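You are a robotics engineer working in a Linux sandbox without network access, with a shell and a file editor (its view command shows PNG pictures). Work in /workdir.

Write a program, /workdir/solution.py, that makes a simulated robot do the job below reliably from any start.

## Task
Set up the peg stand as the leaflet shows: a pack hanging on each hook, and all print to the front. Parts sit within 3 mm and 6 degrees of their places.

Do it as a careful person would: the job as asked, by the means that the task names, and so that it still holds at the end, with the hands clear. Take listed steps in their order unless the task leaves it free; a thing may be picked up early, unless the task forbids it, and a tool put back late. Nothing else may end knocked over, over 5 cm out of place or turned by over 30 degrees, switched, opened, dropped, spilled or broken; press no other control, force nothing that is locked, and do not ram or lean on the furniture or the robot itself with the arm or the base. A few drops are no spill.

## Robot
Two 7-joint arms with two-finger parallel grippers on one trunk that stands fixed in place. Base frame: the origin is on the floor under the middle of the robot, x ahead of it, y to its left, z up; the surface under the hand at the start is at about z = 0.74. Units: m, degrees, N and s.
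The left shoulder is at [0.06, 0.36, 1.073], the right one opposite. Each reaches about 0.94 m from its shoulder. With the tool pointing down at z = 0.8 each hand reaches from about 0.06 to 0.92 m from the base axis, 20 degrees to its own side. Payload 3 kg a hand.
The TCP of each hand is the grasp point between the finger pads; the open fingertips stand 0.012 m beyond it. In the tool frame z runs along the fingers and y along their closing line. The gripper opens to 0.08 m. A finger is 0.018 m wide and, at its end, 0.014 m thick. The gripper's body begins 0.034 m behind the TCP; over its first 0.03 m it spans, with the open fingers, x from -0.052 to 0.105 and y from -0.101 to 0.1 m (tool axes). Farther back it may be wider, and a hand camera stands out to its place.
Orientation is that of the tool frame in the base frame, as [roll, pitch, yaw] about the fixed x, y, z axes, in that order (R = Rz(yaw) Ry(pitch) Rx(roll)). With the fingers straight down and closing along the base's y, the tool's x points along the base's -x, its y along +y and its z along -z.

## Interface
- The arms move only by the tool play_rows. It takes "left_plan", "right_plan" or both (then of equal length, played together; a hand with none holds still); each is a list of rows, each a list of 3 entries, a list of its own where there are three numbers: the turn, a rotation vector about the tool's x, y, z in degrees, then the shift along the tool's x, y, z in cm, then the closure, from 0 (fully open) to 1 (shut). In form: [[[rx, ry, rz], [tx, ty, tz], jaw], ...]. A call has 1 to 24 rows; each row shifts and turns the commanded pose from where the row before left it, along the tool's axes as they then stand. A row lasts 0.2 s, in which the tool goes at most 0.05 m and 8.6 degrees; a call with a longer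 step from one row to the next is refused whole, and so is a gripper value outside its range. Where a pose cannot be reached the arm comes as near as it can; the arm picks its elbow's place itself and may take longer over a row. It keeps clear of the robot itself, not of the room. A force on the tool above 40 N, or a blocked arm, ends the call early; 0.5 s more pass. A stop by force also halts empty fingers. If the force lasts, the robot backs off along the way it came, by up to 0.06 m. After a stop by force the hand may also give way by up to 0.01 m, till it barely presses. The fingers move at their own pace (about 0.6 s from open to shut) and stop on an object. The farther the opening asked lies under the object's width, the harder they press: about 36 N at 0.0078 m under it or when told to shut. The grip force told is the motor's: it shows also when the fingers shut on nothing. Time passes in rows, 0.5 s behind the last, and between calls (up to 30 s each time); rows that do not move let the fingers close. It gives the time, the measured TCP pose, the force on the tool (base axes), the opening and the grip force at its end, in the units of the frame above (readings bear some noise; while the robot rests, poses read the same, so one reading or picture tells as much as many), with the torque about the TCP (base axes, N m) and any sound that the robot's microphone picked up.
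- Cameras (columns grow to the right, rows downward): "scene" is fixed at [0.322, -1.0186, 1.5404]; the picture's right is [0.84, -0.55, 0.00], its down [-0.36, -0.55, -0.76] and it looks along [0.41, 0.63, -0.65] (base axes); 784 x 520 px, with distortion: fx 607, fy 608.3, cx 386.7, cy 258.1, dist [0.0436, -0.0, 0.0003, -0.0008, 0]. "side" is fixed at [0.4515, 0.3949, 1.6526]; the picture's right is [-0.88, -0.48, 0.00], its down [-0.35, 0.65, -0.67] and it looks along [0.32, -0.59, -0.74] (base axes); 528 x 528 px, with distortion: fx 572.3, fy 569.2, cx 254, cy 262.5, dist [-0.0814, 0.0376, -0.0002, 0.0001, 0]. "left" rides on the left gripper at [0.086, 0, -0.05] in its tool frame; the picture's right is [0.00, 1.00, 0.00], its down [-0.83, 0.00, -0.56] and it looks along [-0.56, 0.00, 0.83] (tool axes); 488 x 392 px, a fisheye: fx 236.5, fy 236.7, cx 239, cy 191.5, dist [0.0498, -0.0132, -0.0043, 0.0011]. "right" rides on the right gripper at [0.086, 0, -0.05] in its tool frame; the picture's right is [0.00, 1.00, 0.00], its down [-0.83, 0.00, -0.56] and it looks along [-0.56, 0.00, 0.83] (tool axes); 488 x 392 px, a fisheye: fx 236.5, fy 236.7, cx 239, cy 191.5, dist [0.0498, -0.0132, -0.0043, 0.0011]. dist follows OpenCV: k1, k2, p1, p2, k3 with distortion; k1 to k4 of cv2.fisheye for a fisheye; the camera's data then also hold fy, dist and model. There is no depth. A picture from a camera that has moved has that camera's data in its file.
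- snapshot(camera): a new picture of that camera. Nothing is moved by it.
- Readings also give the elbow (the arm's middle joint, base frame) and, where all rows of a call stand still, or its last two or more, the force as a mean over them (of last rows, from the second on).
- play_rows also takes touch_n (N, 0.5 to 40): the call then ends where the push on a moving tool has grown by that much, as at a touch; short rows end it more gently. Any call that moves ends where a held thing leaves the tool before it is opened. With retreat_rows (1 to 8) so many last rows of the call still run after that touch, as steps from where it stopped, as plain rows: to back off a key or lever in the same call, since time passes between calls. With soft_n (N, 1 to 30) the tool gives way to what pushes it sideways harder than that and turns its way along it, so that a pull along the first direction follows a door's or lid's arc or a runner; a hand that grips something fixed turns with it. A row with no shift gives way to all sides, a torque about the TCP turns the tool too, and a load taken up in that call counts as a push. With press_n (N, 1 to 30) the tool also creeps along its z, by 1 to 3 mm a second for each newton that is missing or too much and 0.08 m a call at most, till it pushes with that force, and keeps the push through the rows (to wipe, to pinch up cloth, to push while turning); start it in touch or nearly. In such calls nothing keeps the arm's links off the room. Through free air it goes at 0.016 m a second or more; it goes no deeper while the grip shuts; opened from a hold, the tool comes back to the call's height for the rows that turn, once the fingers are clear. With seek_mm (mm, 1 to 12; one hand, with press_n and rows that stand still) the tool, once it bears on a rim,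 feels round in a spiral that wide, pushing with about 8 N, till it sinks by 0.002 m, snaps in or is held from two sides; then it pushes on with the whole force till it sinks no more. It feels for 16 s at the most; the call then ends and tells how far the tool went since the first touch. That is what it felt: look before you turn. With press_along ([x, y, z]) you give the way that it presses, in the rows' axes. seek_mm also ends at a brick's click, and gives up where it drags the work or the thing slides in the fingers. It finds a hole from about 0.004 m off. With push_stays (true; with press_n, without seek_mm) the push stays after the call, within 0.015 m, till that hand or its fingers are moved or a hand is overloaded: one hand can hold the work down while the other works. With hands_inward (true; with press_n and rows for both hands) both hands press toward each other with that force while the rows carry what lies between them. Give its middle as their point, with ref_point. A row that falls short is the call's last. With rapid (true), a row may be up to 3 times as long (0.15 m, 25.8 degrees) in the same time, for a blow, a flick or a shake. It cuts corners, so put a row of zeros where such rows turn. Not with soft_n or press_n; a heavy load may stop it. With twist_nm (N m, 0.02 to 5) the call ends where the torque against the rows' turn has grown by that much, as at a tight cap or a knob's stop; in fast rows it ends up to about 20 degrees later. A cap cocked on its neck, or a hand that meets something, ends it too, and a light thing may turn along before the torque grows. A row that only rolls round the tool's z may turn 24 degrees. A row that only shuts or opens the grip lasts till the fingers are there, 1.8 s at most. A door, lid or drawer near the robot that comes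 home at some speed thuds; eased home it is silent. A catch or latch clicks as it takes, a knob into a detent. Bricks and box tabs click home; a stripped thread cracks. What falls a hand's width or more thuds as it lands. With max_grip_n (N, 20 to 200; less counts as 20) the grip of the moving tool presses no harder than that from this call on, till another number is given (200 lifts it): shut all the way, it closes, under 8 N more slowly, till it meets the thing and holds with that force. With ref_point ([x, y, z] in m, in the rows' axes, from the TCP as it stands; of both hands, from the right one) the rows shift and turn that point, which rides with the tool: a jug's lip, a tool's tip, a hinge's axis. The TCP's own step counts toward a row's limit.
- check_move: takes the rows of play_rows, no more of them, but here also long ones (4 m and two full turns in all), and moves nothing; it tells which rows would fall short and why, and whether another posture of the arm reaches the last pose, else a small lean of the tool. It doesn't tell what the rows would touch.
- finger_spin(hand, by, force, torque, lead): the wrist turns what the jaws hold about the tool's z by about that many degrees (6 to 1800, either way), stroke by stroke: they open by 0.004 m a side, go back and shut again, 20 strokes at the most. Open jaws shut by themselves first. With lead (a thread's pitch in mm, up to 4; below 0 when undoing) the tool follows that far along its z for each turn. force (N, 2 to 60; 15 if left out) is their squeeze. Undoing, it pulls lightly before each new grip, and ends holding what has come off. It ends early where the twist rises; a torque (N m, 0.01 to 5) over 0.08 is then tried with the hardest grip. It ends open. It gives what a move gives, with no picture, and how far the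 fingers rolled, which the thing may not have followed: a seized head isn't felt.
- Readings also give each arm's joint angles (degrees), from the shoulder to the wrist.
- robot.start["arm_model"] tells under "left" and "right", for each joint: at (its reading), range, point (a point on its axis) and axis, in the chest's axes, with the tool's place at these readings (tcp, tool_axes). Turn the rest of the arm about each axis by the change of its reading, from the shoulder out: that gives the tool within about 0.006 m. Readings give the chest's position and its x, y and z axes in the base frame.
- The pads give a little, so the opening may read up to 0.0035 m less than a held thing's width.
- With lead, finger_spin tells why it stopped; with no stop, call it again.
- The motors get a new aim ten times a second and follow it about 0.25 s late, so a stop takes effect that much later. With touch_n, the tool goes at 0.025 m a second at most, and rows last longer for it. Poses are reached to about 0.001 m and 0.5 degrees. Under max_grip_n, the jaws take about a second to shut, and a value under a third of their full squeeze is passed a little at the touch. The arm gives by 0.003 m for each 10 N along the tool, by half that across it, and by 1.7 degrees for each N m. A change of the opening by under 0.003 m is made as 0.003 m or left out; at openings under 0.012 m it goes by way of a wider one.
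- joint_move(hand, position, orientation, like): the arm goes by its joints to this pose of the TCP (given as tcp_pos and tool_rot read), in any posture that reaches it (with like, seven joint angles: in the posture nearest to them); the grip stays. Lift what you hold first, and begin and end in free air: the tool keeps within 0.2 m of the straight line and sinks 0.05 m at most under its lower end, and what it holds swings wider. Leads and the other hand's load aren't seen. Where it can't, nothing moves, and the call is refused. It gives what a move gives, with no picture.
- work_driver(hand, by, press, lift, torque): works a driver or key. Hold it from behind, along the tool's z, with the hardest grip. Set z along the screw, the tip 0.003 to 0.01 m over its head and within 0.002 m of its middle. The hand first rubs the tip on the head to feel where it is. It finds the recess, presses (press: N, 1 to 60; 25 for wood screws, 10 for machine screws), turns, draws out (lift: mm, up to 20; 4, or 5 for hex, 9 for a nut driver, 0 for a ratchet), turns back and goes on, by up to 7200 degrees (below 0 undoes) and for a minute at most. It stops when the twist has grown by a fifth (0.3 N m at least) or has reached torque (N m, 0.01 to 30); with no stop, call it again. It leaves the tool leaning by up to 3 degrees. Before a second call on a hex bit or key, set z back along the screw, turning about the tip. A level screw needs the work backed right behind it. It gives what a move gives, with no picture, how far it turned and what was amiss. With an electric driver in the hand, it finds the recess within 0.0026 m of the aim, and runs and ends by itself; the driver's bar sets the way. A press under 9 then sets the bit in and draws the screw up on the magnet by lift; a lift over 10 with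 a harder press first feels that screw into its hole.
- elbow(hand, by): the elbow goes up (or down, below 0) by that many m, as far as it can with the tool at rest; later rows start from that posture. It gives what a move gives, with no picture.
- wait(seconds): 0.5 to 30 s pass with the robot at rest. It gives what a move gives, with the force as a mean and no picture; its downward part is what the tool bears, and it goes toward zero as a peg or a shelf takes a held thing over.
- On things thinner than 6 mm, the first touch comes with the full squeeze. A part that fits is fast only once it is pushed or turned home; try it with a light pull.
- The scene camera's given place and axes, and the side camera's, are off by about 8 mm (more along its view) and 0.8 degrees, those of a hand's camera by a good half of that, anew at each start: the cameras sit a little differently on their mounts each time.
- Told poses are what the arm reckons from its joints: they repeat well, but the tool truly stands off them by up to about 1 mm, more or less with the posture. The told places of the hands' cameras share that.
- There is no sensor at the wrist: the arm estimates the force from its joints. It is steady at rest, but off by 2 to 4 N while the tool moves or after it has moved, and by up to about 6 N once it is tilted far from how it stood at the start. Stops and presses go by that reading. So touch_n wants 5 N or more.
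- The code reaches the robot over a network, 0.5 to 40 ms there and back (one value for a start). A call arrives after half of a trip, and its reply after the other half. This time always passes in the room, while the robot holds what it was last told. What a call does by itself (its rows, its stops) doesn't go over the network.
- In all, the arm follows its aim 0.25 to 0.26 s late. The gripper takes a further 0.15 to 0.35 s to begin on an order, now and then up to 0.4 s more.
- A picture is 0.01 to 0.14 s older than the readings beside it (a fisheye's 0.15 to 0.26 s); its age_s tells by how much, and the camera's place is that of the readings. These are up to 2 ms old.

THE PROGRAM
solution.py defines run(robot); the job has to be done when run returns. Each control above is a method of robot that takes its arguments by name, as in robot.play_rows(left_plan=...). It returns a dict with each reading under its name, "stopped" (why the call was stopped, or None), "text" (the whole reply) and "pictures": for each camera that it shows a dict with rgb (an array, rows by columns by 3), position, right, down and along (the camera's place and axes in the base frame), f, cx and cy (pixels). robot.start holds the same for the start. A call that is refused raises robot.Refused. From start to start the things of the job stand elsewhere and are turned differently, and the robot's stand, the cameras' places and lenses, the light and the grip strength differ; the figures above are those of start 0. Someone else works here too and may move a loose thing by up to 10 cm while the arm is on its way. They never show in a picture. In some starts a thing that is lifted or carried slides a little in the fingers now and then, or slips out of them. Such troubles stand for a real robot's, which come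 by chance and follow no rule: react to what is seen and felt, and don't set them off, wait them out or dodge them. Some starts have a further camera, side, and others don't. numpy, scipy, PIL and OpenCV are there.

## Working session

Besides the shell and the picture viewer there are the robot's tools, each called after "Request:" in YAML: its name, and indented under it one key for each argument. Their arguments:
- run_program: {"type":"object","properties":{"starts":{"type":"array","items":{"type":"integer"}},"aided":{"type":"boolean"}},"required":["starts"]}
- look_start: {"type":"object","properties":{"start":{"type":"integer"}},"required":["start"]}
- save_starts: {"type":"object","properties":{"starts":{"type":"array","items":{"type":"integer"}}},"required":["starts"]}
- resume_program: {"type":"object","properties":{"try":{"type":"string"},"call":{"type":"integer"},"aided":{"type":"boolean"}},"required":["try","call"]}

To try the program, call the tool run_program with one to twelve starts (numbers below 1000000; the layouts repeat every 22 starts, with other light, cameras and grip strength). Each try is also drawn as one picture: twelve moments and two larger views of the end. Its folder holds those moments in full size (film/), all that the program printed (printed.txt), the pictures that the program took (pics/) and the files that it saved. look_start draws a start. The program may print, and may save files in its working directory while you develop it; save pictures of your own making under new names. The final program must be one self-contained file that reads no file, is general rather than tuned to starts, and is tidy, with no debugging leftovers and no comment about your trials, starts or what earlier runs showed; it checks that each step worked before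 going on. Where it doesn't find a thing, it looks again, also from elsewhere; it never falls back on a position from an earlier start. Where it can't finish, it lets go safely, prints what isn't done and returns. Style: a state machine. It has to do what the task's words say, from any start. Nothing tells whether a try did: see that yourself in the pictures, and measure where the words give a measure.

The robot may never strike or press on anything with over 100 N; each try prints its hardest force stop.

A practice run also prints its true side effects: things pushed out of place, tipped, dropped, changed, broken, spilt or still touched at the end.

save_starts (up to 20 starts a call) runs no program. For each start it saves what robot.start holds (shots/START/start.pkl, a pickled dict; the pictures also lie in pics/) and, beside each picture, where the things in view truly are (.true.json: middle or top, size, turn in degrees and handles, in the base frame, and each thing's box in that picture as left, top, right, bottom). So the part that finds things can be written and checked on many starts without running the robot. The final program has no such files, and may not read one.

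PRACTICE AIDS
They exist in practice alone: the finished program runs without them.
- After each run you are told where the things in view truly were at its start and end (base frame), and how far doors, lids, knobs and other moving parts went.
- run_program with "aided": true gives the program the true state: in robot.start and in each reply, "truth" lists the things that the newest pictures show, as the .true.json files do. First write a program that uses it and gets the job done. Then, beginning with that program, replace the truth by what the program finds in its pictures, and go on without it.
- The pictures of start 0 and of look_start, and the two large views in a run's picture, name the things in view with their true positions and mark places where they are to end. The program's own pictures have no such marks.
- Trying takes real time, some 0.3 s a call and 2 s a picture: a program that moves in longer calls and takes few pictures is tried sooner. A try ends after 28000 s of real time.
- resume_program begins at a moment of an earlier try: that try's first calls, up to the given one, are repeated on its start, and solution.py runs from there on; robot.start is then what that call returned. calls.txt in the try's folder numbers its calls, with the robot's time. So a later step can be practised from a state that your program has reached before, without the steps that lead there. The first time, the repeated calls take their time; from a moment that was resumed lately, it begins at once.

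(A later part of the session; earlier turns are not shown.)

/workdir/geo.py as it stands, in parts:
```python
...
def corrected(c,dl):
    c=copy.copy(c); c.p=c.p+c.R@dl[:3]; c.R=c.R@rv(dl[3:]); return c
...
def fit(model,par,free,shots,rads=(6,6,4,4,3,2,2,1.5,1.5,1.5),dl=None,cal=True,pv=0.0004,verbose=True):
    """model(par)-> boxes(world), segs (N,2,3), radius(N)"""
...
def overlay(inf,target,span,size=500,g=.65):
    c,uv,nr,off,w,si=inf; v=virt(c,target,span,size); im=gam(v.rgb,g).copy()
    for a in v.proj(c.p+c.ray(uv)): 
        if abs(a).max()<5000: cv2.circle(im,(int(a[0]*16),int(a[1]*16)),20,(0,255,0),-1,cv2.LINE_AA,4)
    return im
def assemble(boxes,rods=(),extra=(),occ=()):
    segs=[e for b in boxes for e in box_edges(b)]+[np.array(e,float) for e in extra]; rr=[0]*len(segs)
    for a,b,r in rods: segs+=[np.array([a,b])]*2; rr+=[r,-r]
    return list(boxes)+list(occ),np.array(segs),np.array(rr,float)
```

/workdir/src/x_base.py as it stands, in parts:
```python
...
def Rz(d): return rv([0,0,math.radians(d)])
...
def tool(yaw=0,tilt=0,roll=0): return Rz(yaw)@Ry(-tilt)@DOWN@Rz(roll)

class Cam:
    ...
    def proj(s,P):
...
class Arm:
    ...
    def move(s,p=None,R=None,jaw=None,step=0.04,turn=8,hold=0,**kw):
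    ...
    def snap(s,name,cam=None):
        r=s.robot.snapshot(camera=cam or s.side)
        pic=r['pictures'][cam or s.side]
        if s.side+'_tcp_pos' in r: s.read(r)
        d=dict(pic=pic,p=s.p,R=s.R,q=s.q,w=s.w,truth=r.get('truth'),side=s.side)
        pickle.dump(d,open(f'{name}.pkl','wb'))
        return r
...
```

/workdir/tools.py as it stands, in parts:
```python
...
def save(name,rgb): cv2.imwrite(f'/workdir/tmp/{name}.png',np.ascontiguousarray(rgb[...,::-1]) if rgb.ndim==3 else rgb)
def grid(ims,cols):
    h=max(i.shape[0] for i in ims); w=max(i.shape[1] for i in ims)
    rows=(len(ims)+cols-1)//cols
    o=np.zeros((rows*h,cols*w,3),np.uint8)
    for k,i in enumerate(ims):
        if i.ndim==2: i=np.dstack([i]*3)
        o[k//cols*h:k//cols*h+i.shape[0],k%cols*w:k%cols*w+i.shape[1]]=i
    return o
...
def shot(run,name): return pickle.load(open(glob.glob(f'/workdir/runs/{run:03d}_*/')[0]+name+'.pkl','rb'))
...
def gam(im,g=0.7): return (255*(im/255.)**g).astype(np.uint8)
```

View /workdir/tmp/a.png

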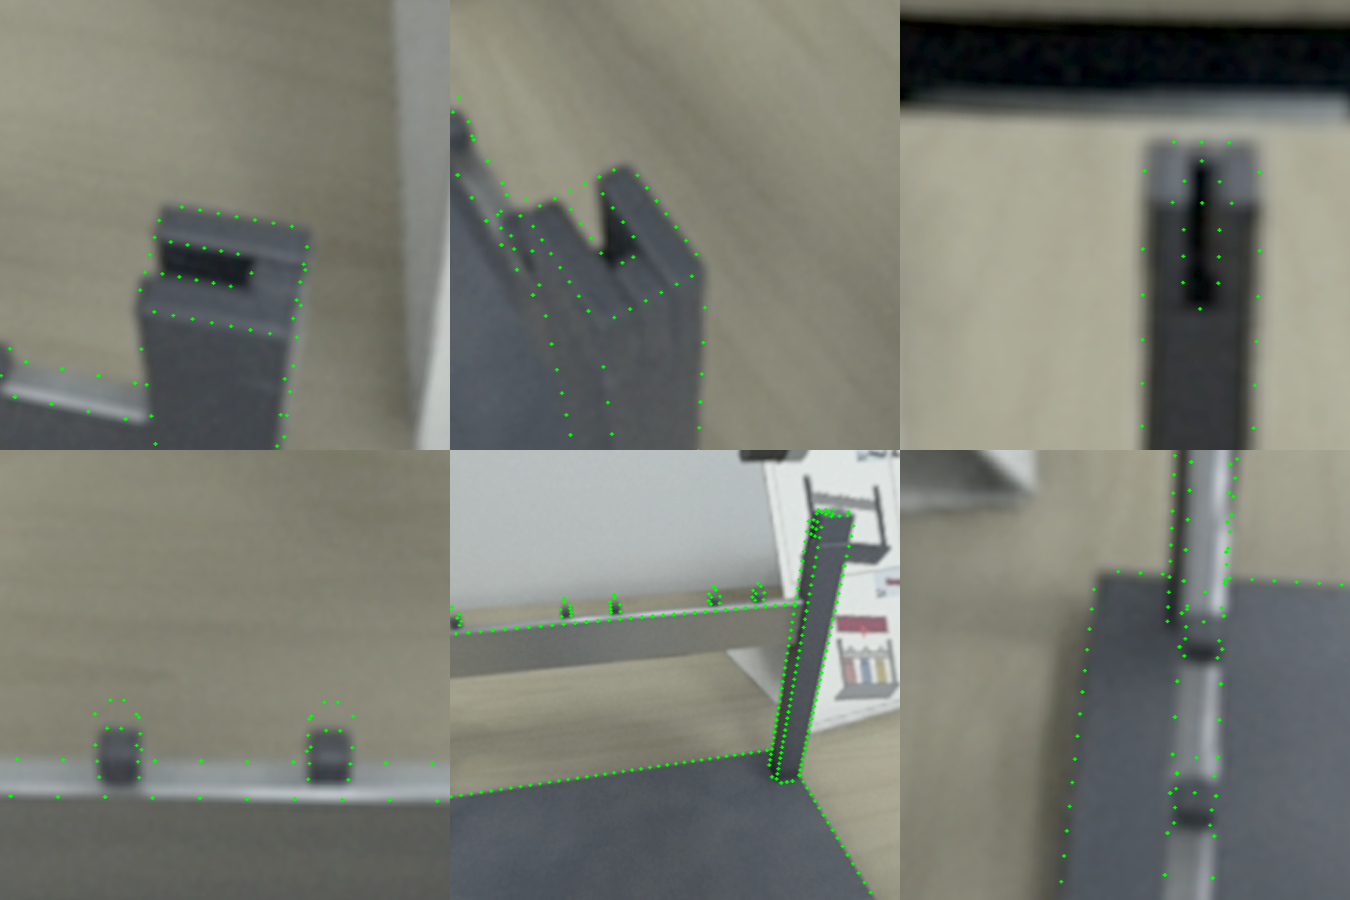

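```bash
cd /workdir; cat >> geo.py <<'E'
CR=np.array([[0,1,0],[-0.8264,0,-0.5631],[-0.5631,0,0.8264]]).T
def from_tcp(s):
    s=dict(s); p=dict(s['pic']); R=s['R']@CR
    p.update(position=s['p']+s['R']@[.0865,0,-.051],right=R[:,0],down=R[:,1],along=R[:,2]); s['pic']=p; return s
E
sed -i '/^for n in \[/,+1d; /^par=dict/,$d' g1.py; cat >> g1.py <<'E'
par=dict(dx=0,bx=.8,base=.012,pin=.1275,pout=.1465,ph=.0076,top=.216,bh=.003,b0=.139,b1=.164,pitch=.085,st=.0135,sh=.0025,sw=.0025,s1=.170,slot=.0023,send=.1405,s0=.2)
for f in (lambda s:s,from_tcp):
  S=[f(shot(4,f'frame{n}')) for n in range(10)]
  dl=np.array([-.002,-.004,-.001,.003,.006,.009])
  p,dl,info=fit(model,par,['b0'],S,rads=(10,10,8,6,6,4,4),dl=dl,verbose=False)
  p,dl,info=fit(model,p,[k for k in par if k not in('dx','top')],S,dl=dl,rads=(4,4,3,3,2,2,1.5,1.5,1.5))
save('a',grid([overlay(info[3],(0.8,-0.385,0.945),.06,450),overlay(info[7],(0.8,-0.115,0.945),.06,450),overlay(info[3],(0.8,-0.25,0.90),.06,450),overlay(info[4],(0.7,-0.38,0.75),.08,450)],4))
E
python3 g1.py
```

```text
bx=799.88(0.05) base=12.61(0.08) pin=127.72(0.06) pout=146.75(0.06) ph=7.59(0.02) bh=3.13(0.02) b0=136.49(0.08) b1=164.28(0.06) pitch=85.20(0.06) st=13.60(0.04) sh=2.57(0.04) sw=2.56(0.04) s1=171.58(0.08) slot=2.29(0.04) send=140.63(0.13) s0=200.40(0.19)
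mount mm [-2.28 -2.34 -6.49] deg [0.17 0.35 0.53] median |r| 0.177
per view mm [1.  1.1 0.4 1.2 0.6 1.1 0.4 0.4 0.5 0.4] deg [0.04 0.12 0.05 0.17 0.04 0.05 0.1  0.04 0.09 0.15]
bx=800.00(0.05) base=12.69(0.08) pin=127.81(0.06) pout=146.84(0.06) ph=7.60(0.02) bh=3.13(0.02) b0=136.42(0.08) b1=164.26(0.06) pitch=85.25(0.06) st=13.62(0.04) sh=2.58(0.04) sw=2.56(0.04) s1=171.55(0.08) slot=2.29(0.04) send=140.75(0.13) s0=200.39(0.20)
mount mm [-2.18 -2.09 -6.79] deg [0.16 0.4  0.49] median |r| 0.174
per view mm [0.9 0.9 0.4 1.4 0.8 1.1 0.4 0.4 1.  0.3] deg [0.06 0.09 0.07 0.17 0.08 0.06 0.14 0.03 0.1  0.16]
```

View /workdir/tmp/a.png

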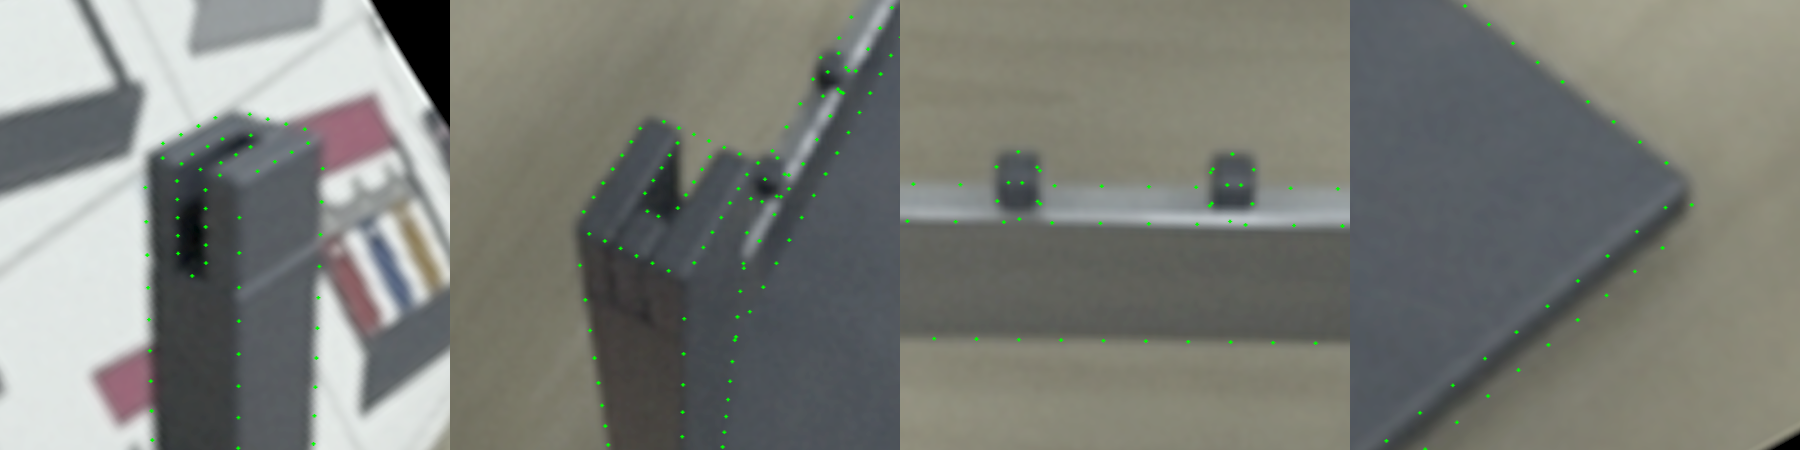

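```bash
cd /workdir; cat > g2.py <<'E'
from geo import *
def model(q):
    X,Y,Z=0,0,.74
    B=[(-q['t'],q['t'],-q['w'],q['w'],Z,Z+q['h']),(-q['tt'],q['tt'],-q['w'],q['w'],Z+q['h'],Z+q['top'])]
    E=[]
    for x in (-q['tt'],q['tt']):
        pts=[(x,-q['hw'],Z+q['h0']),(x,q['hw'],Z+q['h0']),(x,q['hw'],Z+q['h1']),(x,0,Z+q['h2']),(x,-q['hw'],Z+q['h1'])]
        E+=[[pts[i-1],pts[i]] for i in range(5)]
    return assemble(B,extra=E)
import geo
class W:
    pass
def moved(s,R,p):
    s=dict(s); pic=dict(s['pic']); 
    pic['position']=R.T@(np.array(pic['position'])-p)
    for k in ('right','down','along'): pic[k]=R.T@np.array(pic[k])
    s['pic']=pic; s['p']=R.T@(s['p']-p); s['R']=R.T@s['R']; return s
if __name__=='__main__':
  par=dict(t=.01,w=.023,h=.08,top=.106,tt=.001,hw=.008,h0=.087,h1=.093,h2=.098)
  S=[moved(shot(4,f'pack{n}'),Rz(51),np.array([.632,-.496,0])) for n in range(4)]
  dl=np.array([-.0022,-.0035,-.005,.003,.006,.009])
  p,dl,info=fit(model,par,['h'],S,rads=(8,8,6,6,4,4),dl=dl,verbose=False)
  p,dl,info=fit(model,p,[k for k in par if k not in('top',)],S,dl=dl,rads=(4,4,3,3,2,2,1.5,1.5,1.5))
  save('a',grid([overlay(info[0],(0,0,0.83),.06,450),overlay(info[0],(0,0,0.80),.12,450),overlay(info[2],(0,0,0.81),.1,450),overlay(info[3],(0,0,0.82),.08,450)],4))
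E
python3 g2.py
cat > g3.py <<'E'
from geo import *
def model(q):
    X=q['x']; Z=q['z']; B=[]; rods=[]
    for Y in (-.015,.05,.115):
        y=(Y-q['w'],Y+q['w'])
        B+=[(X-q['tt'],X+q['tt'],*y,Z+q['br'],Z+q['top']),(X-q['f'],X+q['b'],*y,Z,Z+q['br']),(X-q['f'],X-q['gf'],*y,Z-q['lf'],Z),(X+q['gb'],X+q['b'],*y,Z-q['lb'],Z)]
        a=np.array([X-q['f'],Y,Z-q['pz']]); b=np.array([X-q['px'],Y,Z-q['pz2']]); c=np.array([X-q['tx'],Y,Z-q['tz']])
        rods+=[(a,b,.0015),(b,c,.0015)]
    Y=.05; X=q['rx']
    B+=[(X-q['rt'],X+q['rt'],Y-q['rw'],Y+q['rw'],.74+q['fh'],q['rz']),(X-q['fx'],X+q['fx2'],Y-q['fw'],Y+q['fw'],.74,.74+q['fh'])]
    return assemble(B,rods)
par=dict(x=.71,z=.79,w=.01,tt=.003,br=.003,top=.02,f=.0065,b=.0065,gf=.0035,gb=.0035,lf=.030,lb=.02,pz=.022,pz2=.022,px=.056,tx=.067,tz=.018,rx=.71,rt=.003,rw=.09,rz=.79,fh=.004,fx=.02,fx2=.02,fw=.105)
S=[shot(4,f'hook{n}') for n in range(6)]
p,dl,info=fit(model,par,['rw','fw','fx','fx2'],S,rads=(10,10,8,8,6,6,4,4),verbose=True)
p,dl,info=fit(model,p,[k for k in par if k not in('x','z')],S,dl=dl,rads=(4,4,3,3,2,2,1.5,1.5,1.5))
save('b',grid([overlay(info[n],t,s,500,.9) for n,t,s in ((0,(.7,.05,.77),.25),(1,(.69,.05,.785),.1),(2,(.69,.115,.785),.1),(3,(.69,.115,.785),.1),(4,(.70,.115,.785),.07),(5,(.69,.115,.785),.1))],3))
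E
python3 g3.py
```

```text
t=9.14(0.08) w=23.07(0.10) h=76.69(0.13) tt=0.01(0.03) hw=8.00(5.00) h0=87.00(5.00) h1=93.00(5.00) h2=98.00(5.00)
mount mm [-0.23 -5.12 -5.11] deg [-0.43 -0.04  0.63] median |r| 0.186
per view mm [1.1 1.  0.8 0.3] deg [0.05 0.06 0.09 0.04]
rw=89.72(0.07) fw=105.11(0.06) fx=20.57(0.04) fx2=20.22(0.06)
mount mm [-3.62  2.81 -6.99] deg [ 0.37 -0.32 -0.65] median |r| 0.651
per view mm [0.4 0.8 1.7 1.2 1.1 0.9] deg [0.07 0.25 0.2  0.4  0.16 0.19]
w=9.88(0.02) tt=3.32(0.02) br=4.90(0.07) top=18.89(0.08) f=6.65(0.04) b=7.11(0.06) gf=6.67(0.05) gb=3.77(0.13) lf=30.00(5.00) lb=22.86(0.50) pz=22.13(0.11) pz2=23.02(0.10) px=54.52(0.60) tx=67.39(4.80) tz=19.31(1.42) rx=710.08(0.04) rt=2.83(0.03) rw=89.72(0.08) rz=789.17(0.09) fh=5.32(0.07) fx=20.23(0.05) fx2=19.89(0.08) fw=105.02(0.07)
mount mm [-3.45  1.42 -6.13] deg [ 0.03 -0.35 -0.48] median |r| 0.301
per view mm [0.4 0.6 1.1 1.  0.9 0.4] deg [0.03 0.1  0.08 0.11 0.07 0.13]
```

View /workdir/tmp/a.png

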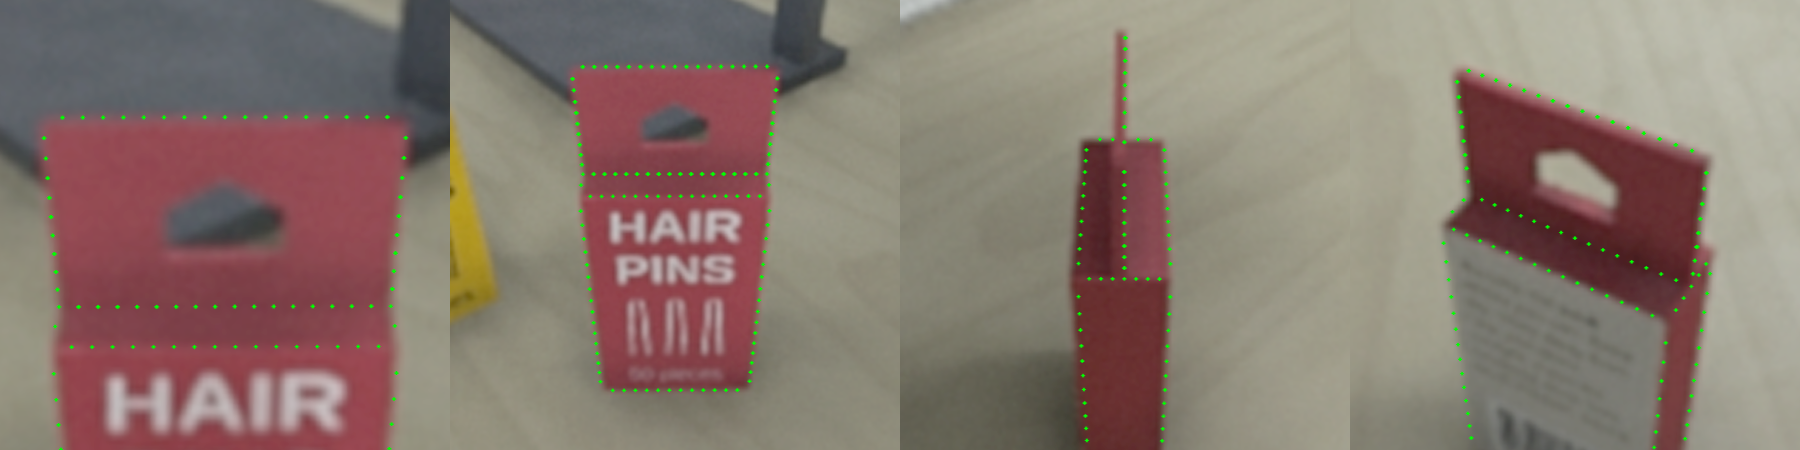

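View /workdir/tmp/b.png

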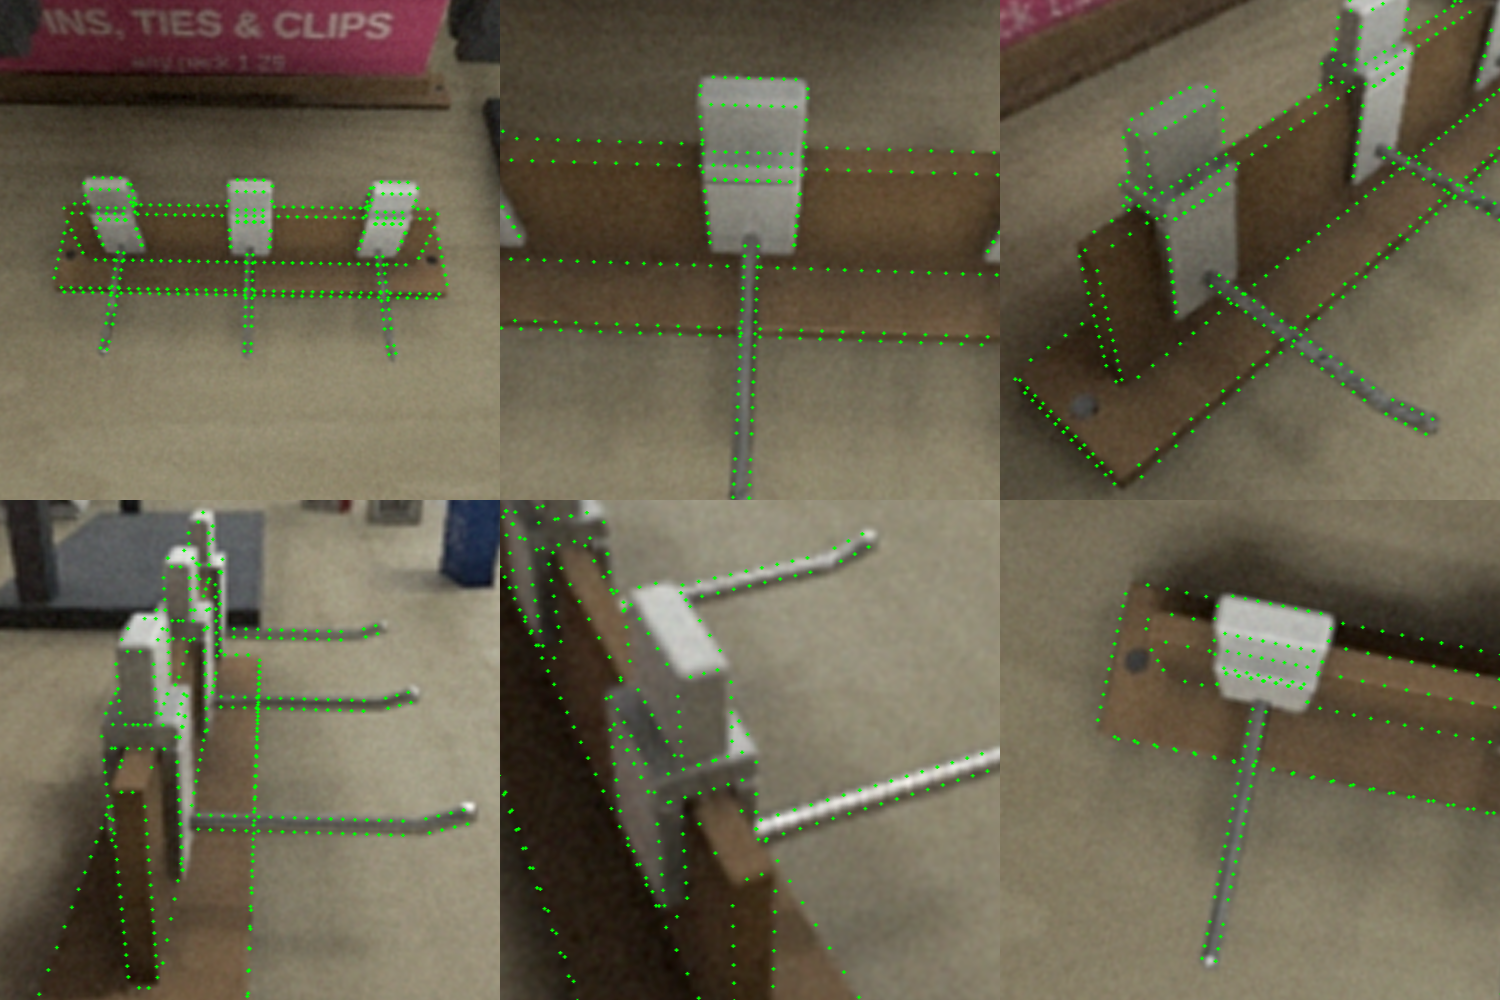

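```bash
cd /workdir; cat > g4.py <<'E'
from geo import *
from g2 import moved
dl=np.array([-.002,-.0035,-.005,.003,.006,.009])
A=np.array([0.865,-0.446,0.74]);B=np.array([0.937,-0.86,0.74]);U=np.array([0.149,0.026,0.257])
def plane(c,o,ex,ey,w,h,res):
    u,v=np.meshgrid(np.arange(int(w/res))*res,np.arange(int(h/res))*res)
    m=c.proj(o+u[...,None]*ex+v[...,None]*ey).astype(np.float32); return cv2.remap(c.rgb,m[...,0],m[...,1],cv2.INTER_CUBIC)
ex=(B-A)/np.linalg.norm(B-A); ey=-U/np.linalg.norm(U)
c=corrected(Cam(shot(4,'leaf2')['pic']),dl)
im=plane(c,A+ex*.11-ey*.15,ex,ey,.32,.16,.0002)
c=corrected(Cam(moved(shot(4,'pack0'),Rz(51),np.array([.632,-.496,0]))['pic']),np.array([-.00023,-.00512,-.00511,-.0075,-.0007,.011]))
p=gam(plane(c,np.array([-.001,.03,.85]),np.array([0,-1,0.]),np.array([0,0,-1.]),.06,.04,.0001))
for k in range(0,400,50): cv2.line(p,(0,k),(30,k),(0,255,0)); cv2.putText(p,str(110-k//10),(32,k+5),0,.45,(0,255,0))
save('a',gam(im)); save('b',p)
E
python3 g4.py
```

```text
(no output)
```

View /workdir/tmp/a.png

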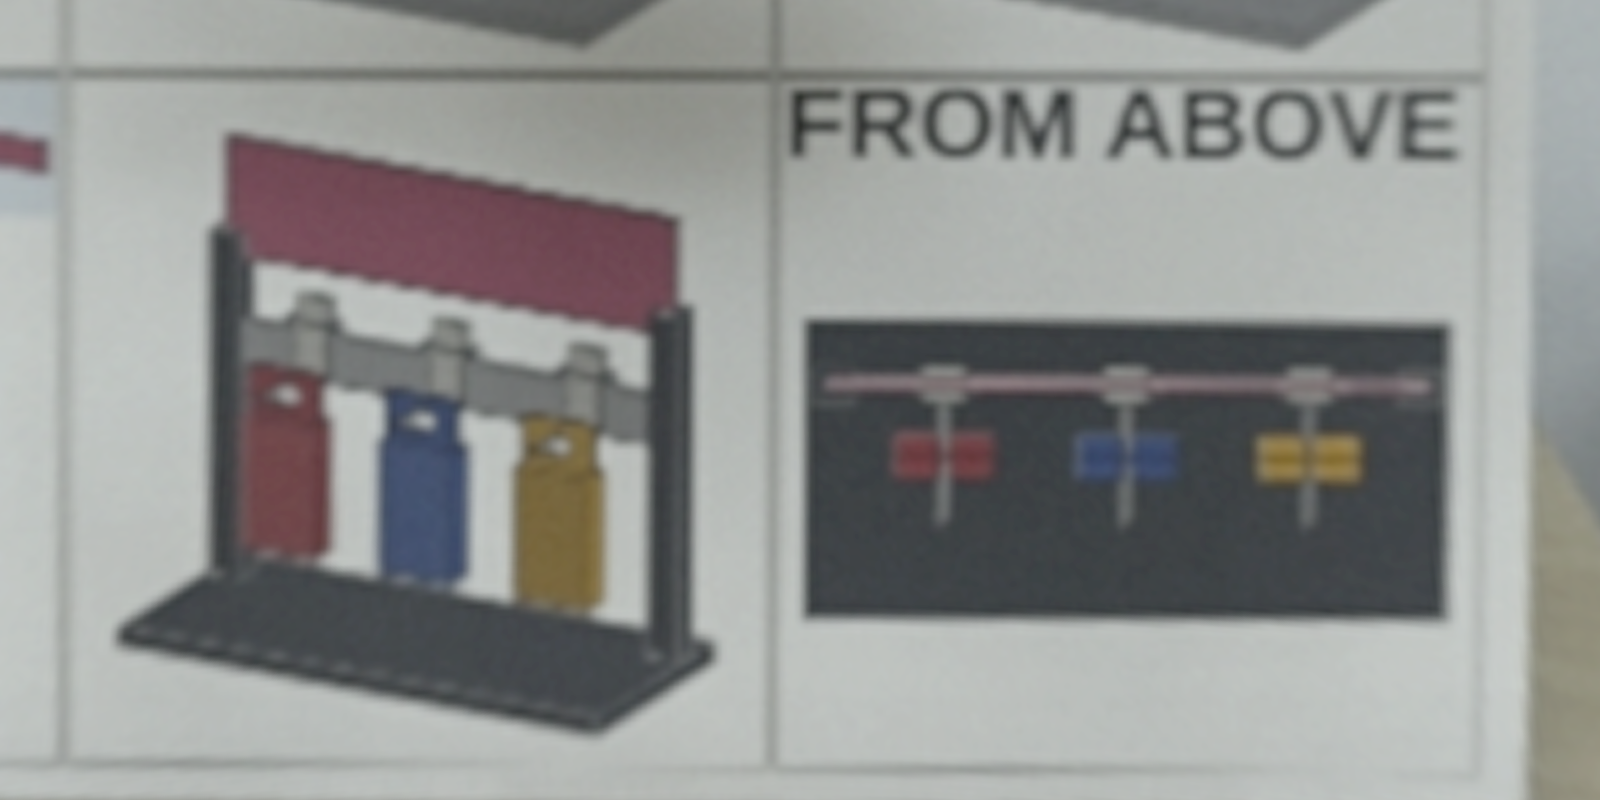

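View /workdir/tmp/b.png

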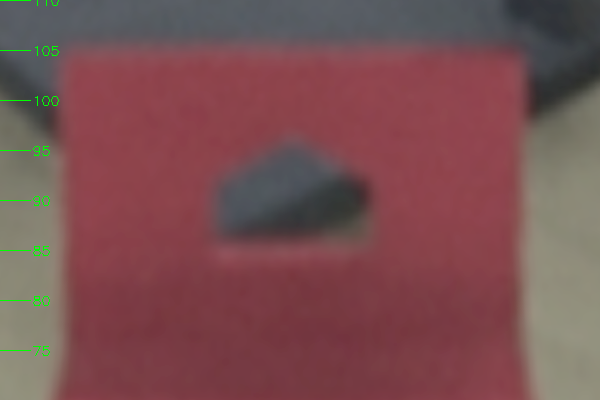

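```bash
cd /workdir
cat > src/x_t1.py <<'E'
def exact(A,p,R,n=3):
    A.move(p,R)
    for _ in range(n):
        e=np.array(p)-A.p; w=R@A.R.T
        if np.linalg.norm(e)<2e-4 and np.degrees(Rot.from_matrix(w).magnitude())<0.15: break
        A.move(A.cp+e,w@A.cR); print('   true err',((A.p-p)*1e3).round(2),np.degrees(Rot.from_matrix(R.T@A.R).as_rotvec()).round(2))
def show(r,*names):
    for t in r.get('truth') or []:
        if any(n in t['name'] for n in names): print('    ',t['name'],t['centre'],t['yaw'],t['tilt'],t['foot_top_z'])
def run(robot):
    L,A=Arm(robot,'left'),Arm(robot,'right')
    X,Y=0.80,-0.25
    L.move([0.5,0.4,1.05])
    for k,(hy,sy,tilt) in enumerate(((-0.015,-0.085,40),(0.05,0,30),(0.115,0.085,40))):
        R=tool(0,tilt); c,s=math.cos(math.radians(tilt)),math.sin(math.radians(tilt))
        g=np.array([-(0.012*s-0.009*c),0,0.009+0.012*c+0.009*s])
        seat=np.array([0.71,hy,0.79])
        A.move([0.66,A.cp[1],1.04],R,jaw=0.55); A.move([0.66,hy,0.95])
        exact(A,seat+g+[0,0,0.05],R,1); A.snap(f'pre{k}')
        A.move(A.cp+[0,0,-0.05],step=0.015); exact(A,seat+g,R,1) if False else None
        A.snap(f'at{k}')
        r=A.move(jaw=1,hold=4); print('grip',r['right_finger_force']); A.snap(f'held{k}')
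        off=A.p-seat
        A.move(A.cp+[0,0,0.05],step=0.015); show(A.snap(f'lift{k}'),'hook')
        A.move([0.66,hy,1.04]); A.move([0.74,Y+sy,1.04])
        goal=np.array([X,Y+sy,0.74+0.1642])+off
        exact(A,goal+[0,0,0.042],R); show(A.snap(f'over{k}'),'hook')
        A.move(A.cp+[0,0,-0.046],step=0.005,touch_n=7); print('depth',((A.p-goal)*1e3).round(1)); show(A.snap(f'in{k}'),'hook')
        A.move(jaw=0.6,hold=3); A.move(A.cp+[0,0,0.05],step=0.02); show(A.snap(f'out{k}'),'hook','frame')
    # pack
    A.move([0.6,-0.4,1.04],tool(51,35),jaw=0.1)
    R=tool(51,35); P=np.array([0.632,-0.496,0.74+0.072])
    A.move(P-R[:,2]*0.08); A.snap('ppre'); A.move(P,step=0.015)
    r=A.move(jaw=1,hold=6,max_grip_n=20); print('grip',r['right_finger_force']); A.snap('pheld'); off=Rz(-51)@(A.p-[0.632,-0.496,0.74+0.090])
    A.move(A.cp+[0,0,0.13]); show(A.snap('plift'),'pins')
    R=tool(0,35); prong=0.74+0.1642-0.0225
    A.move([0.66,-0.3,0.95],R)
    exact(A,np.array([X-0.085,Y+0.085,prong+0.002])+off,R,1); A.snap('pfront')
    A.move(A.cp+[0.035,0,0],step=0.005,touch_n=6); A.move(A.cp+[0.015,0,-0.002],step=0.005,touch_n=6); A.snap('pon')
    A.move(A.cp+[0,0,-0.0045],step=0.002); show(A.snap('pdown'),'pins')
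    A.move(jaw=0.3,hold=4); A.move(A.cp-R[:,2]*0.07,step=0.015); show(A.snap('pout'),'pins','hook')
    for i in range(3): robot.wait(seconds=1.3); show(A.snap(f'pout{i}'),'pins')
E
cat src/x_base.py src/x_t1.py > solution.py
```

```text
(no output)
```

Request:
run_program:
  starts: [10]
  aided: true

```text
start 10: the program ran to its end; ended at 103 s after 96 calls; force stops 0; side effects: none; picture: runs/005_start10/film.png
truly, at the start (base frame, m): display hook middle [0.68, 0.115, 0.785], turned -90.0 degrees; pack of hair pins middle [0.632, -0.496, 0.793], turned -39.0 degrees; display hook middle [0.68, 0.05, 0.785], turned -90.0 degrees; pack of hair ties middle [0.564, -0.216, 0.793], turned 95.0 degrees; display hook middle [0.68, -0.015, 0.785], turned -90.0 degrees; pack of hair clips middle [0.579, -0.423, 0.793], turned -3.0 degrees; header board middle [0.845, 0.08, 0.781], turned -90.0 degrees; peg stand frame middle [0.76, -0.25, 0.848], turned -90.0 degrees
truly, at the end (base frame, m): display hook middle [0.77, -0.164, 0.899], turned -90.0 degrees; pack of hair pins middle [0.763, -0.164, 0.839], turned -90.0 degrees; display hook middle [0.77, -0.25, 0.899], turned -90.0 degrees; pack of hair ties middle [0.564, -0.216, 0.793], turned 95.0 degrees; display hook middle [0.77, -0.334, 0.899], turned -90.0 degrees; pack of hair clips middle [0.579, -0.423, 0.793], turned -3.0 degrees; header board middle [0.845, 0.08, 0.781], turned -90.0 degrees; peg stand frame middle [0.76, -0.25, 0.848], turned -90.0 degrees
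.2 0.1 0. ] q [2.4, 40.3, 10.3, 100.7, -68.8, 12.1, 73.4] F [-5.5 -3.5  6.8] w 0.0449  []
t: 93.5
left_tcp_pos: [0.4988, 0.3995, 1.0501]
left_tool_rot: [180.0, 0.0, 180.0]
left_contact_force: [-1.6, 1.2, 3.2]
left_torque: [-0.09, -0.01, -0.15]
left_gripper_width: 0.08
left_finger_force: 0.1
left_joint angles: [0.3, -17.0, -5.3, 140.3, -1.8, 56.6, -3.7]
left_elbow: [0.046, 0.3679, 1.3989]
right_tcp_pos: [0.762, -0.1667, 0.8637]
right_tool_rot: [179.7, 34.8, 179.6]
right_contact_force: [-5.5, -3.5, 6.8]
right_torque: [0.02, -0.39, 0.45]
right_gripper_width: 0.0449
right_finger_force: 15.9
right_joint angles: [2.4, 40.3, 10.3, 100.7, -68.8, 12.1, 73.4]
right_elbow: [0.326, -0.3341, 1.2609]
right joints allow a turn about the tool's z of: [150.0, -280.0]
chest position: [-0.0004, -0.0001, 1.073]
chest axes: [[1.0, 0.0, 0.0003], [0.0, 1.0, 0.0], [-0.0003, 0.0, 1.0]]
     pack of hair pins [0.762, -0.166, 0.846] -90.0 1 [0.793, 0.9]
right t 96.0 to [ 0.762  -0.1667  0.8637] err [-0.1 -0.4 -0.1] [-0.  -0.1  0.1] q [2.5, 40.2, 10.1, 100.8, -68.9, 11.9, 73.6] F [-1.8  0.1  1.2] w 0.056  []
right t 97.5 to [ 0.7218 -0.1667  0.921 ] err [ 0.9 -0.6 -4.4] [-0.  -0.1  0.1] q [1.0, 29.0, 12.3, 111.5, -66.2, 12.6, 72.3] F [-1.3 -0.6 -1.8] w 0.056  []
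t: 97.5
left_tcp_pos: [0.4991, 0.3995, 1.0499]
left_tool_rot: [180.0, 0.0, 180.0]
left_contact_force: [-2.6, 1.3, 3.1]
left_torque: [-0.12, -0.08, -0.11]
left_gripper_width: 0.08
left_finger_force: 0.0
left_joint angles: [0.3, -17.0, -5.3, 140.3, -1.8, 56.7, -3.7]
left_elbow: [0.046, 0.3679, 1.3989]
right_tcp_pos: [0.7227, -0.1673, 0.9166]
right_tool_rot: [179.6, 34.9, 179.5]
right_contact_force: [-1.3, -0.6, -1.8]
right_torque: [-0.05, -0.71, 0.15]
right_gripper_width: 0.056
right_finger_force: 0.1
right_joint angles: [1.0, 29.0, 12.3, 111.5, -66.2, 12.6, 72.3]
right_elbow: [0.2829, -0.3389, 1.31]
right joints allow a turn about the tool's z of: [150.0, -280.0]
chest position: [-0.0, -0.0001, 1.073]
chest axes: [[1.0, 0.0, -0.0001], [0.0, 1.0, 0.0], [0.0001, 0.0, 1.0]]
     display hook [0.77, -0.164, 0.899] -90.0 1 [0.873, 0.925]
     pack of hair pins [0.763, -0.164, 0.839] -90.0 1 [0.786, 0.892]
     display hook [0.77, -0.25, 0.899] -90.0 1 [0.874, 0.925]
     display hook [0.77, -0.334, 0.899] -90.0 1 [0.874, 0.925]
     pack of hair pins [0.763, -0.164, 0.839] -90.0 1 [0.786, 0.892]
     pack of hair pins [0.763, -0.164, 0.839] -90.0 1 [0.786, 0.892]
     pack of hair pins [0.763, -0.164, 0.839] -90.0 1 [0.786, 0.892]
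```

```bash
cd /workdir; grep -vE '^(left_|right_|chest|t:|right joints|left joints)' runs/005_start10/printed.txt | sed -E 's/ q \[[^]]*\]//; s/ \[\]$//; s/^right t //' | cut -c1-170 | awk 'NR<=32 || NR>84' | head -75
```

```text
left t 1.8 to [0.5  0.4  1.05] err [-1.5 -0.3  0.4] [ 0.1 -0.1  0.1] F [-2.2  0.9  0.8] w 0.08 
3.5 to [ 0.66   -0.2375  1.04  ] err [0.3 0.3 0. ] [ 0.1  0.1 -0.1] F [1.3 0.2 0.8] w 0.0357 
5.4 to [ 0.66  -0.015  0.95 ] err [-0.4 -0.1 -0.5] [ 0.3  0.1 -0. ] F [-1.1 -1.2  1.2] w 0.0357 
7.3 to [ 0.7092 -0.015   0.864 ] err [-0.9 -0.5 -0.1] [ 0.1  0.1 -0.1] F [-1.3  1.   0.1] w 0.0357 
8.0 to [ 0.7101 -0.0145  0.8641] err [-0.3 -0.9 -0.1] [ 0.  -0.1  0.2] F [-0.1  0.3  0.8] w 0.0357 
   true err [ 0.62 -0.4   0.02] [-0.11 -0.2   0.23]
9.3 to [ 0.7101 -0.0145  0.8141] err [-0.4 -0.6 -0.5] [ 0.  -0.2  0.2] F [-1.2  0.8 -0.1] w 0.0357 
12.0 to [ 0.7101 -0.0145  0.8141] err [-0.6 -0.4 -0.8] [ 0.  -0.1  0.2] F [-1.4  0.9  0.3] w 0.0191 
grip 26.7
13.3 to [ 0.7101 -0.0145  0.8641] err [-1.  -0.6 -0.1] [ 0.1 -0.1  0.2] F [-2.4  0.1  0.7] w 0.0191 
     display hook [0.68, 0.115, 0.785] -90.0 1 [0.759, 0.81]
     display hook [0.68, 0.05, 0.785] -90.0 1 [0.759, 0.81]
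     display hook [0.68, -0.015, 0.836] -90.0 0 [0.81, 0.861]
14.9 to [ 0.66  -0.015  1.04 ] err [-0.2 -1.  -0.8] [ 0.1 -0.1  0.2] F [ 0.3 -0.3 -0.4] w 0.0191 
17.2 to [ 0.74  -0.335  1.04 ] err [-1.2  0.   0.1] [-0.1 -0.2  0.2] F [-1.3  0.4  0. ] w 0.0191 
18.3 to [ 0.7995 -0.3349  0.9695] err [-0.7  0.1  0.2] [ 0.1 -0.3 -0.1] F [-1.5 -1.8  0.8] w 0.0191 
19.1 to [ 0.8002 -0.335   0.9693] err [-1.4 -0.1  0. ] [ 0.1 -0.2  0.1] F [-0.3  1.2 -0.3] w 0.0191 
   true err [-0.7 -0.2 -0.2] [-0.07  0.1   0.15]
19.8 to [ 0.8009 -0.3348  0.9695] err [-1.2 -0.7  0. ] [-0.  -0.1  0.2] F [0.3 1.  0.2] w 0.0191 
   true err [ 0.2 -0.6  0. ] [-0.07  0.1   0.15]
20.5 to [ 0.8007 -0.3342  0.9695] err [-1.  -1.1  0. ] [-0.1 -0.   0.4] F [ 0.1  1.5 -0.2] w 0.0191 
   true err [ 0.2 -0.4  0. ] [-0.07  0.1   0.15]
     display hook [0.68, 0.115, 0.785] -90.0 1 [0.759, 0.81]
     display hook [0.68, 0.05, 0.785] -90.0 1 [0.759, 0.81]
     display hook [0.77, -0.335, 0.941] -90.0 0 [0.916, 0.966]
23.2 to [ 0.8007 -0.3342  0.9235] err [-1.4 -0.3  4.8] [-0.1 -0.1  0.4] F [-0.2 -0.3  1.6] w 0.0191 stopped in row 10 (right hand): the force on the tool changed by as mu
stopped in row 10 (right hand): the force on the tool changed by as much as was asked; the commanded pose now lies on the row's line, as far along as the tool got
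depth [-0.2  0.4  0.8]
     display hook [0.68, 0.115, 0.785] -90.0 1 [0.759, 0.81]
     display hook [0.68, 0.05, 0.785] -90.0 1 [0.759, 0.81]
     display hook [0.77, -0.334, 0.9] -90.0 0 [0.875, 0.925]
24.9 to [ 0.7993 -0.3345  0.9283] err [0.1 0.  0.1] [ 0.3  0.4 -0.2] F [-1.3 -1.4  0.6] w 0.0322 
     display hook [0.77, -0.334, 0.899] -90.0 1 [0.874, 0.925]
61.5 to [0.66  0.115 1.04 ] err [-0.6  0.   0. ] [-0.1  0.5 -0. ] F [-1.9 -0.1 -1.3] w 0.0191 
63.6 to [ 0.74  -0.165  1.04 ] err [0.1 0.7 0.2] [-0.3  0.4  0. ] F [-1.4  0.2 -1.4] w 0.0191 
64.8 to [ 0.799  -0.1647  0.971 ] err [0.2 0.5 0. ] [-0.   0.1  0.1] F [-1.2 -1.9  1.2] w 0.0191 
65.5 to [ 0.7988 -0.1652  0.971 ] err [ 0.2  1.1 -0.5] [-0.1  0.3  0.2] F [-0.9 -0.9  0.1] w 0.0191 
   true err [ 0.   0.6 -0.5] [-0.04  0.2   0.08]
66.2 to [ 0.7988 -0.1658  0.9715] err [ 0.2  0.1 -1.2] [-0.1  0.5  0.2] F [-0.9 -0.6 -1.6] w 0.0191 
   true err [ 0.  -1.  -0.7] [-0.04  0.2   0.08]
66.9 to [ 0.7988 -0.1648  0.9722] err [ 0.1  0.7 -0.6] [0.1 0.3 0. ] F [-1.1 -1.3  0.2] w 0.0191 
   true err [-0.1  0.6  0.6] [ 0.21 -0.2  -0.23]
     display hook [0.77, -0.164, 0.942] -90.0 1 [0.916, 0.967]
     display hook [0.77, -0.25, 0.9] -90.0 1 [0.874, 0.925]
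     display hook [0.77, -0.334, 0.899] -90.0 1 [0.874, 0.925]
69.8 to [ 0.7988 -0.1648  0.9262] err [-0.   0.3  3.3] [0.1 0.4 0.1] F [0.4 1.1 0.6] w 0.0191 stopped in row 10 (right hand): the force on the tool changed by as much as 
stopped in row 10 (right hand): the force on the tool changed by as much as was asked; the commanded pose now lies on the row's line, as far along as the tool got
depth [-0.2  0.2  0.5]
     display hook [0.77, -0.164, 0.9] -90.0 1 [0.874, 0.925]
     display hook [0.77, -0.25, 0.9] -90.0 1 [0.874, 0.925]
     display hook [0.77, -0.334, 0.899] -90.0 1 [0.874, 0.925]
71.3 to [ 0.7988 -0.1645  0.9295] err [0. 0. 0.] [0. 0. 0.] F [0.4 1.1 0.2] w 0.0322 
72.5 to [ 0.7988 -0.1645  0.9795] err [-0.6 -0.9 -0.6] [0. 0. 0.] F [-0.6  0.2 -0.2] w 0.0322 
     display hook [0.77, -0.164, 0.899] -90.0 1 [0.874, 0.925]
     display hook [0.77, -0.25, 0.9] -90.0 1 [0.874, 0.925]
     display hook [0.77, -0.334, 0.899] -90.0 1 [0.874, 0.925]
     peg stand frame [0.76, -0.25, 0.848] -90.0 0 [0.74, 0.956]
75.4 to [ 0.6  -0.4   1.04] err [ 1.5 -0.3 -1.1] [ 0.1 -0.3 -0.1] F [ 0.9 -1.7 -0.2] w 0.0722 
78.0 to [ 0.6031 -0.5317  0.8775] err [ 0.6 -0.9 -1. ] [ 0.2 -0.3 -0.1] F [-0.2 -0.7  1.9] w 0.0722 
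79.9 to [ 0.632 -0.496  0.812] err [ 1.5 -0.8 -1.2] [ 0.1 -0.3 -0.1] F [-2.  -1.1 -0.2] w 0.0722 
82.8 to [ 0.632 -0.496  0.812] err [ 1.3 -1.  -0.9] [ 0.2 -0.2 -0.2] F [-2.7  1.2  1. ] w 0.0449 
grip 16.1
84.2 to [ 0.632 -0.496  0.942] err [ 0.2 -1.  -1.2] [ 0.1 -0.2 -0.2] F [-0.6 -0.5  0.3] w 0.0449 
     pack of hair pins [0.632, -0.497, 0.923] -39.0 0 [0.87, 0.976]
86.2 to [ 0.66 -0.3   0.95] err [-0.3 -1.6 -0.7] [ 0.  -0.3 -0.4] F [ 1.5 -0.8 -1.6] w 0.0449 
87.7 to [ 0.715  -0.1666  0.8648] err [-0.4 -0.1 -1.1] [-0.2 -0.3 -0.2] F [ 0.6 -1.2  0.7] w 0.0449 
88.4 to [ 0.7155 -0.1666  0.8659] err [-0.9 -0.2 -1. ] [-0.5 -0.2  0.2] F [-0.8  0.5 -1.4] w 0.0449 
   true err [-0.44 -0.16  0.1 ] [-0.31  0.1   0.41]
90.7 to [ 0.7505 -0.1666  0.8659] err [-0.1 -0.1 -0.4] [-0.4 -0.2  0.2] F [-0.1 -0.1 -1.6] w 0.0449 
92.3 to [ 0.7655 -0.1666  0.8639] err [-2.2 -0.2  0.5] [-0.4 -0.2  0.1] F [-0.3 -0.7 -3. ] w 0.0449 stopped in row 4 (right hand): the force on the tool changed by as muc
stopped in row 4 (right hand): the force on the tool changed by as much as was asked; the commanded pose now lies on the row's line, as far along as the tool got
93.5 to [ 0.7633 -0.1668  0.8599] err [-1.3  0.1  3.8] [0.2 0.1 0. ] F [-5.5 -3.5  6.8] w 0.0449 
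     pack of hair pins [0.762, -0.166, 0.846] -90.0 1 [0.793, 0.9]
96.0 to [ 0.762  -0.1667  0.8637] err [-0.1 -0.4 -0.1] [-0.  -0.1  0.1] F [-1.8  0.1  1.2] w 0.056 
97.5 to [ 0.7218 -0.1667  0.921 ] err [ 0.9 -0.6 -4.4] [-0.  -0.1  0.1] F [-1.3 -0.6 -1.8] w 0.056 
```

```bash
cd /workdir; python3 -c "
from tools import *
save('a',grid([gam(shot(5,n)['pic']['rgb'][::-1,::-1],.8) for n in ['pre0','held0','over0','in0','over1','pheld','pfront','pout']],4))
"
```

```text
(no output)
```

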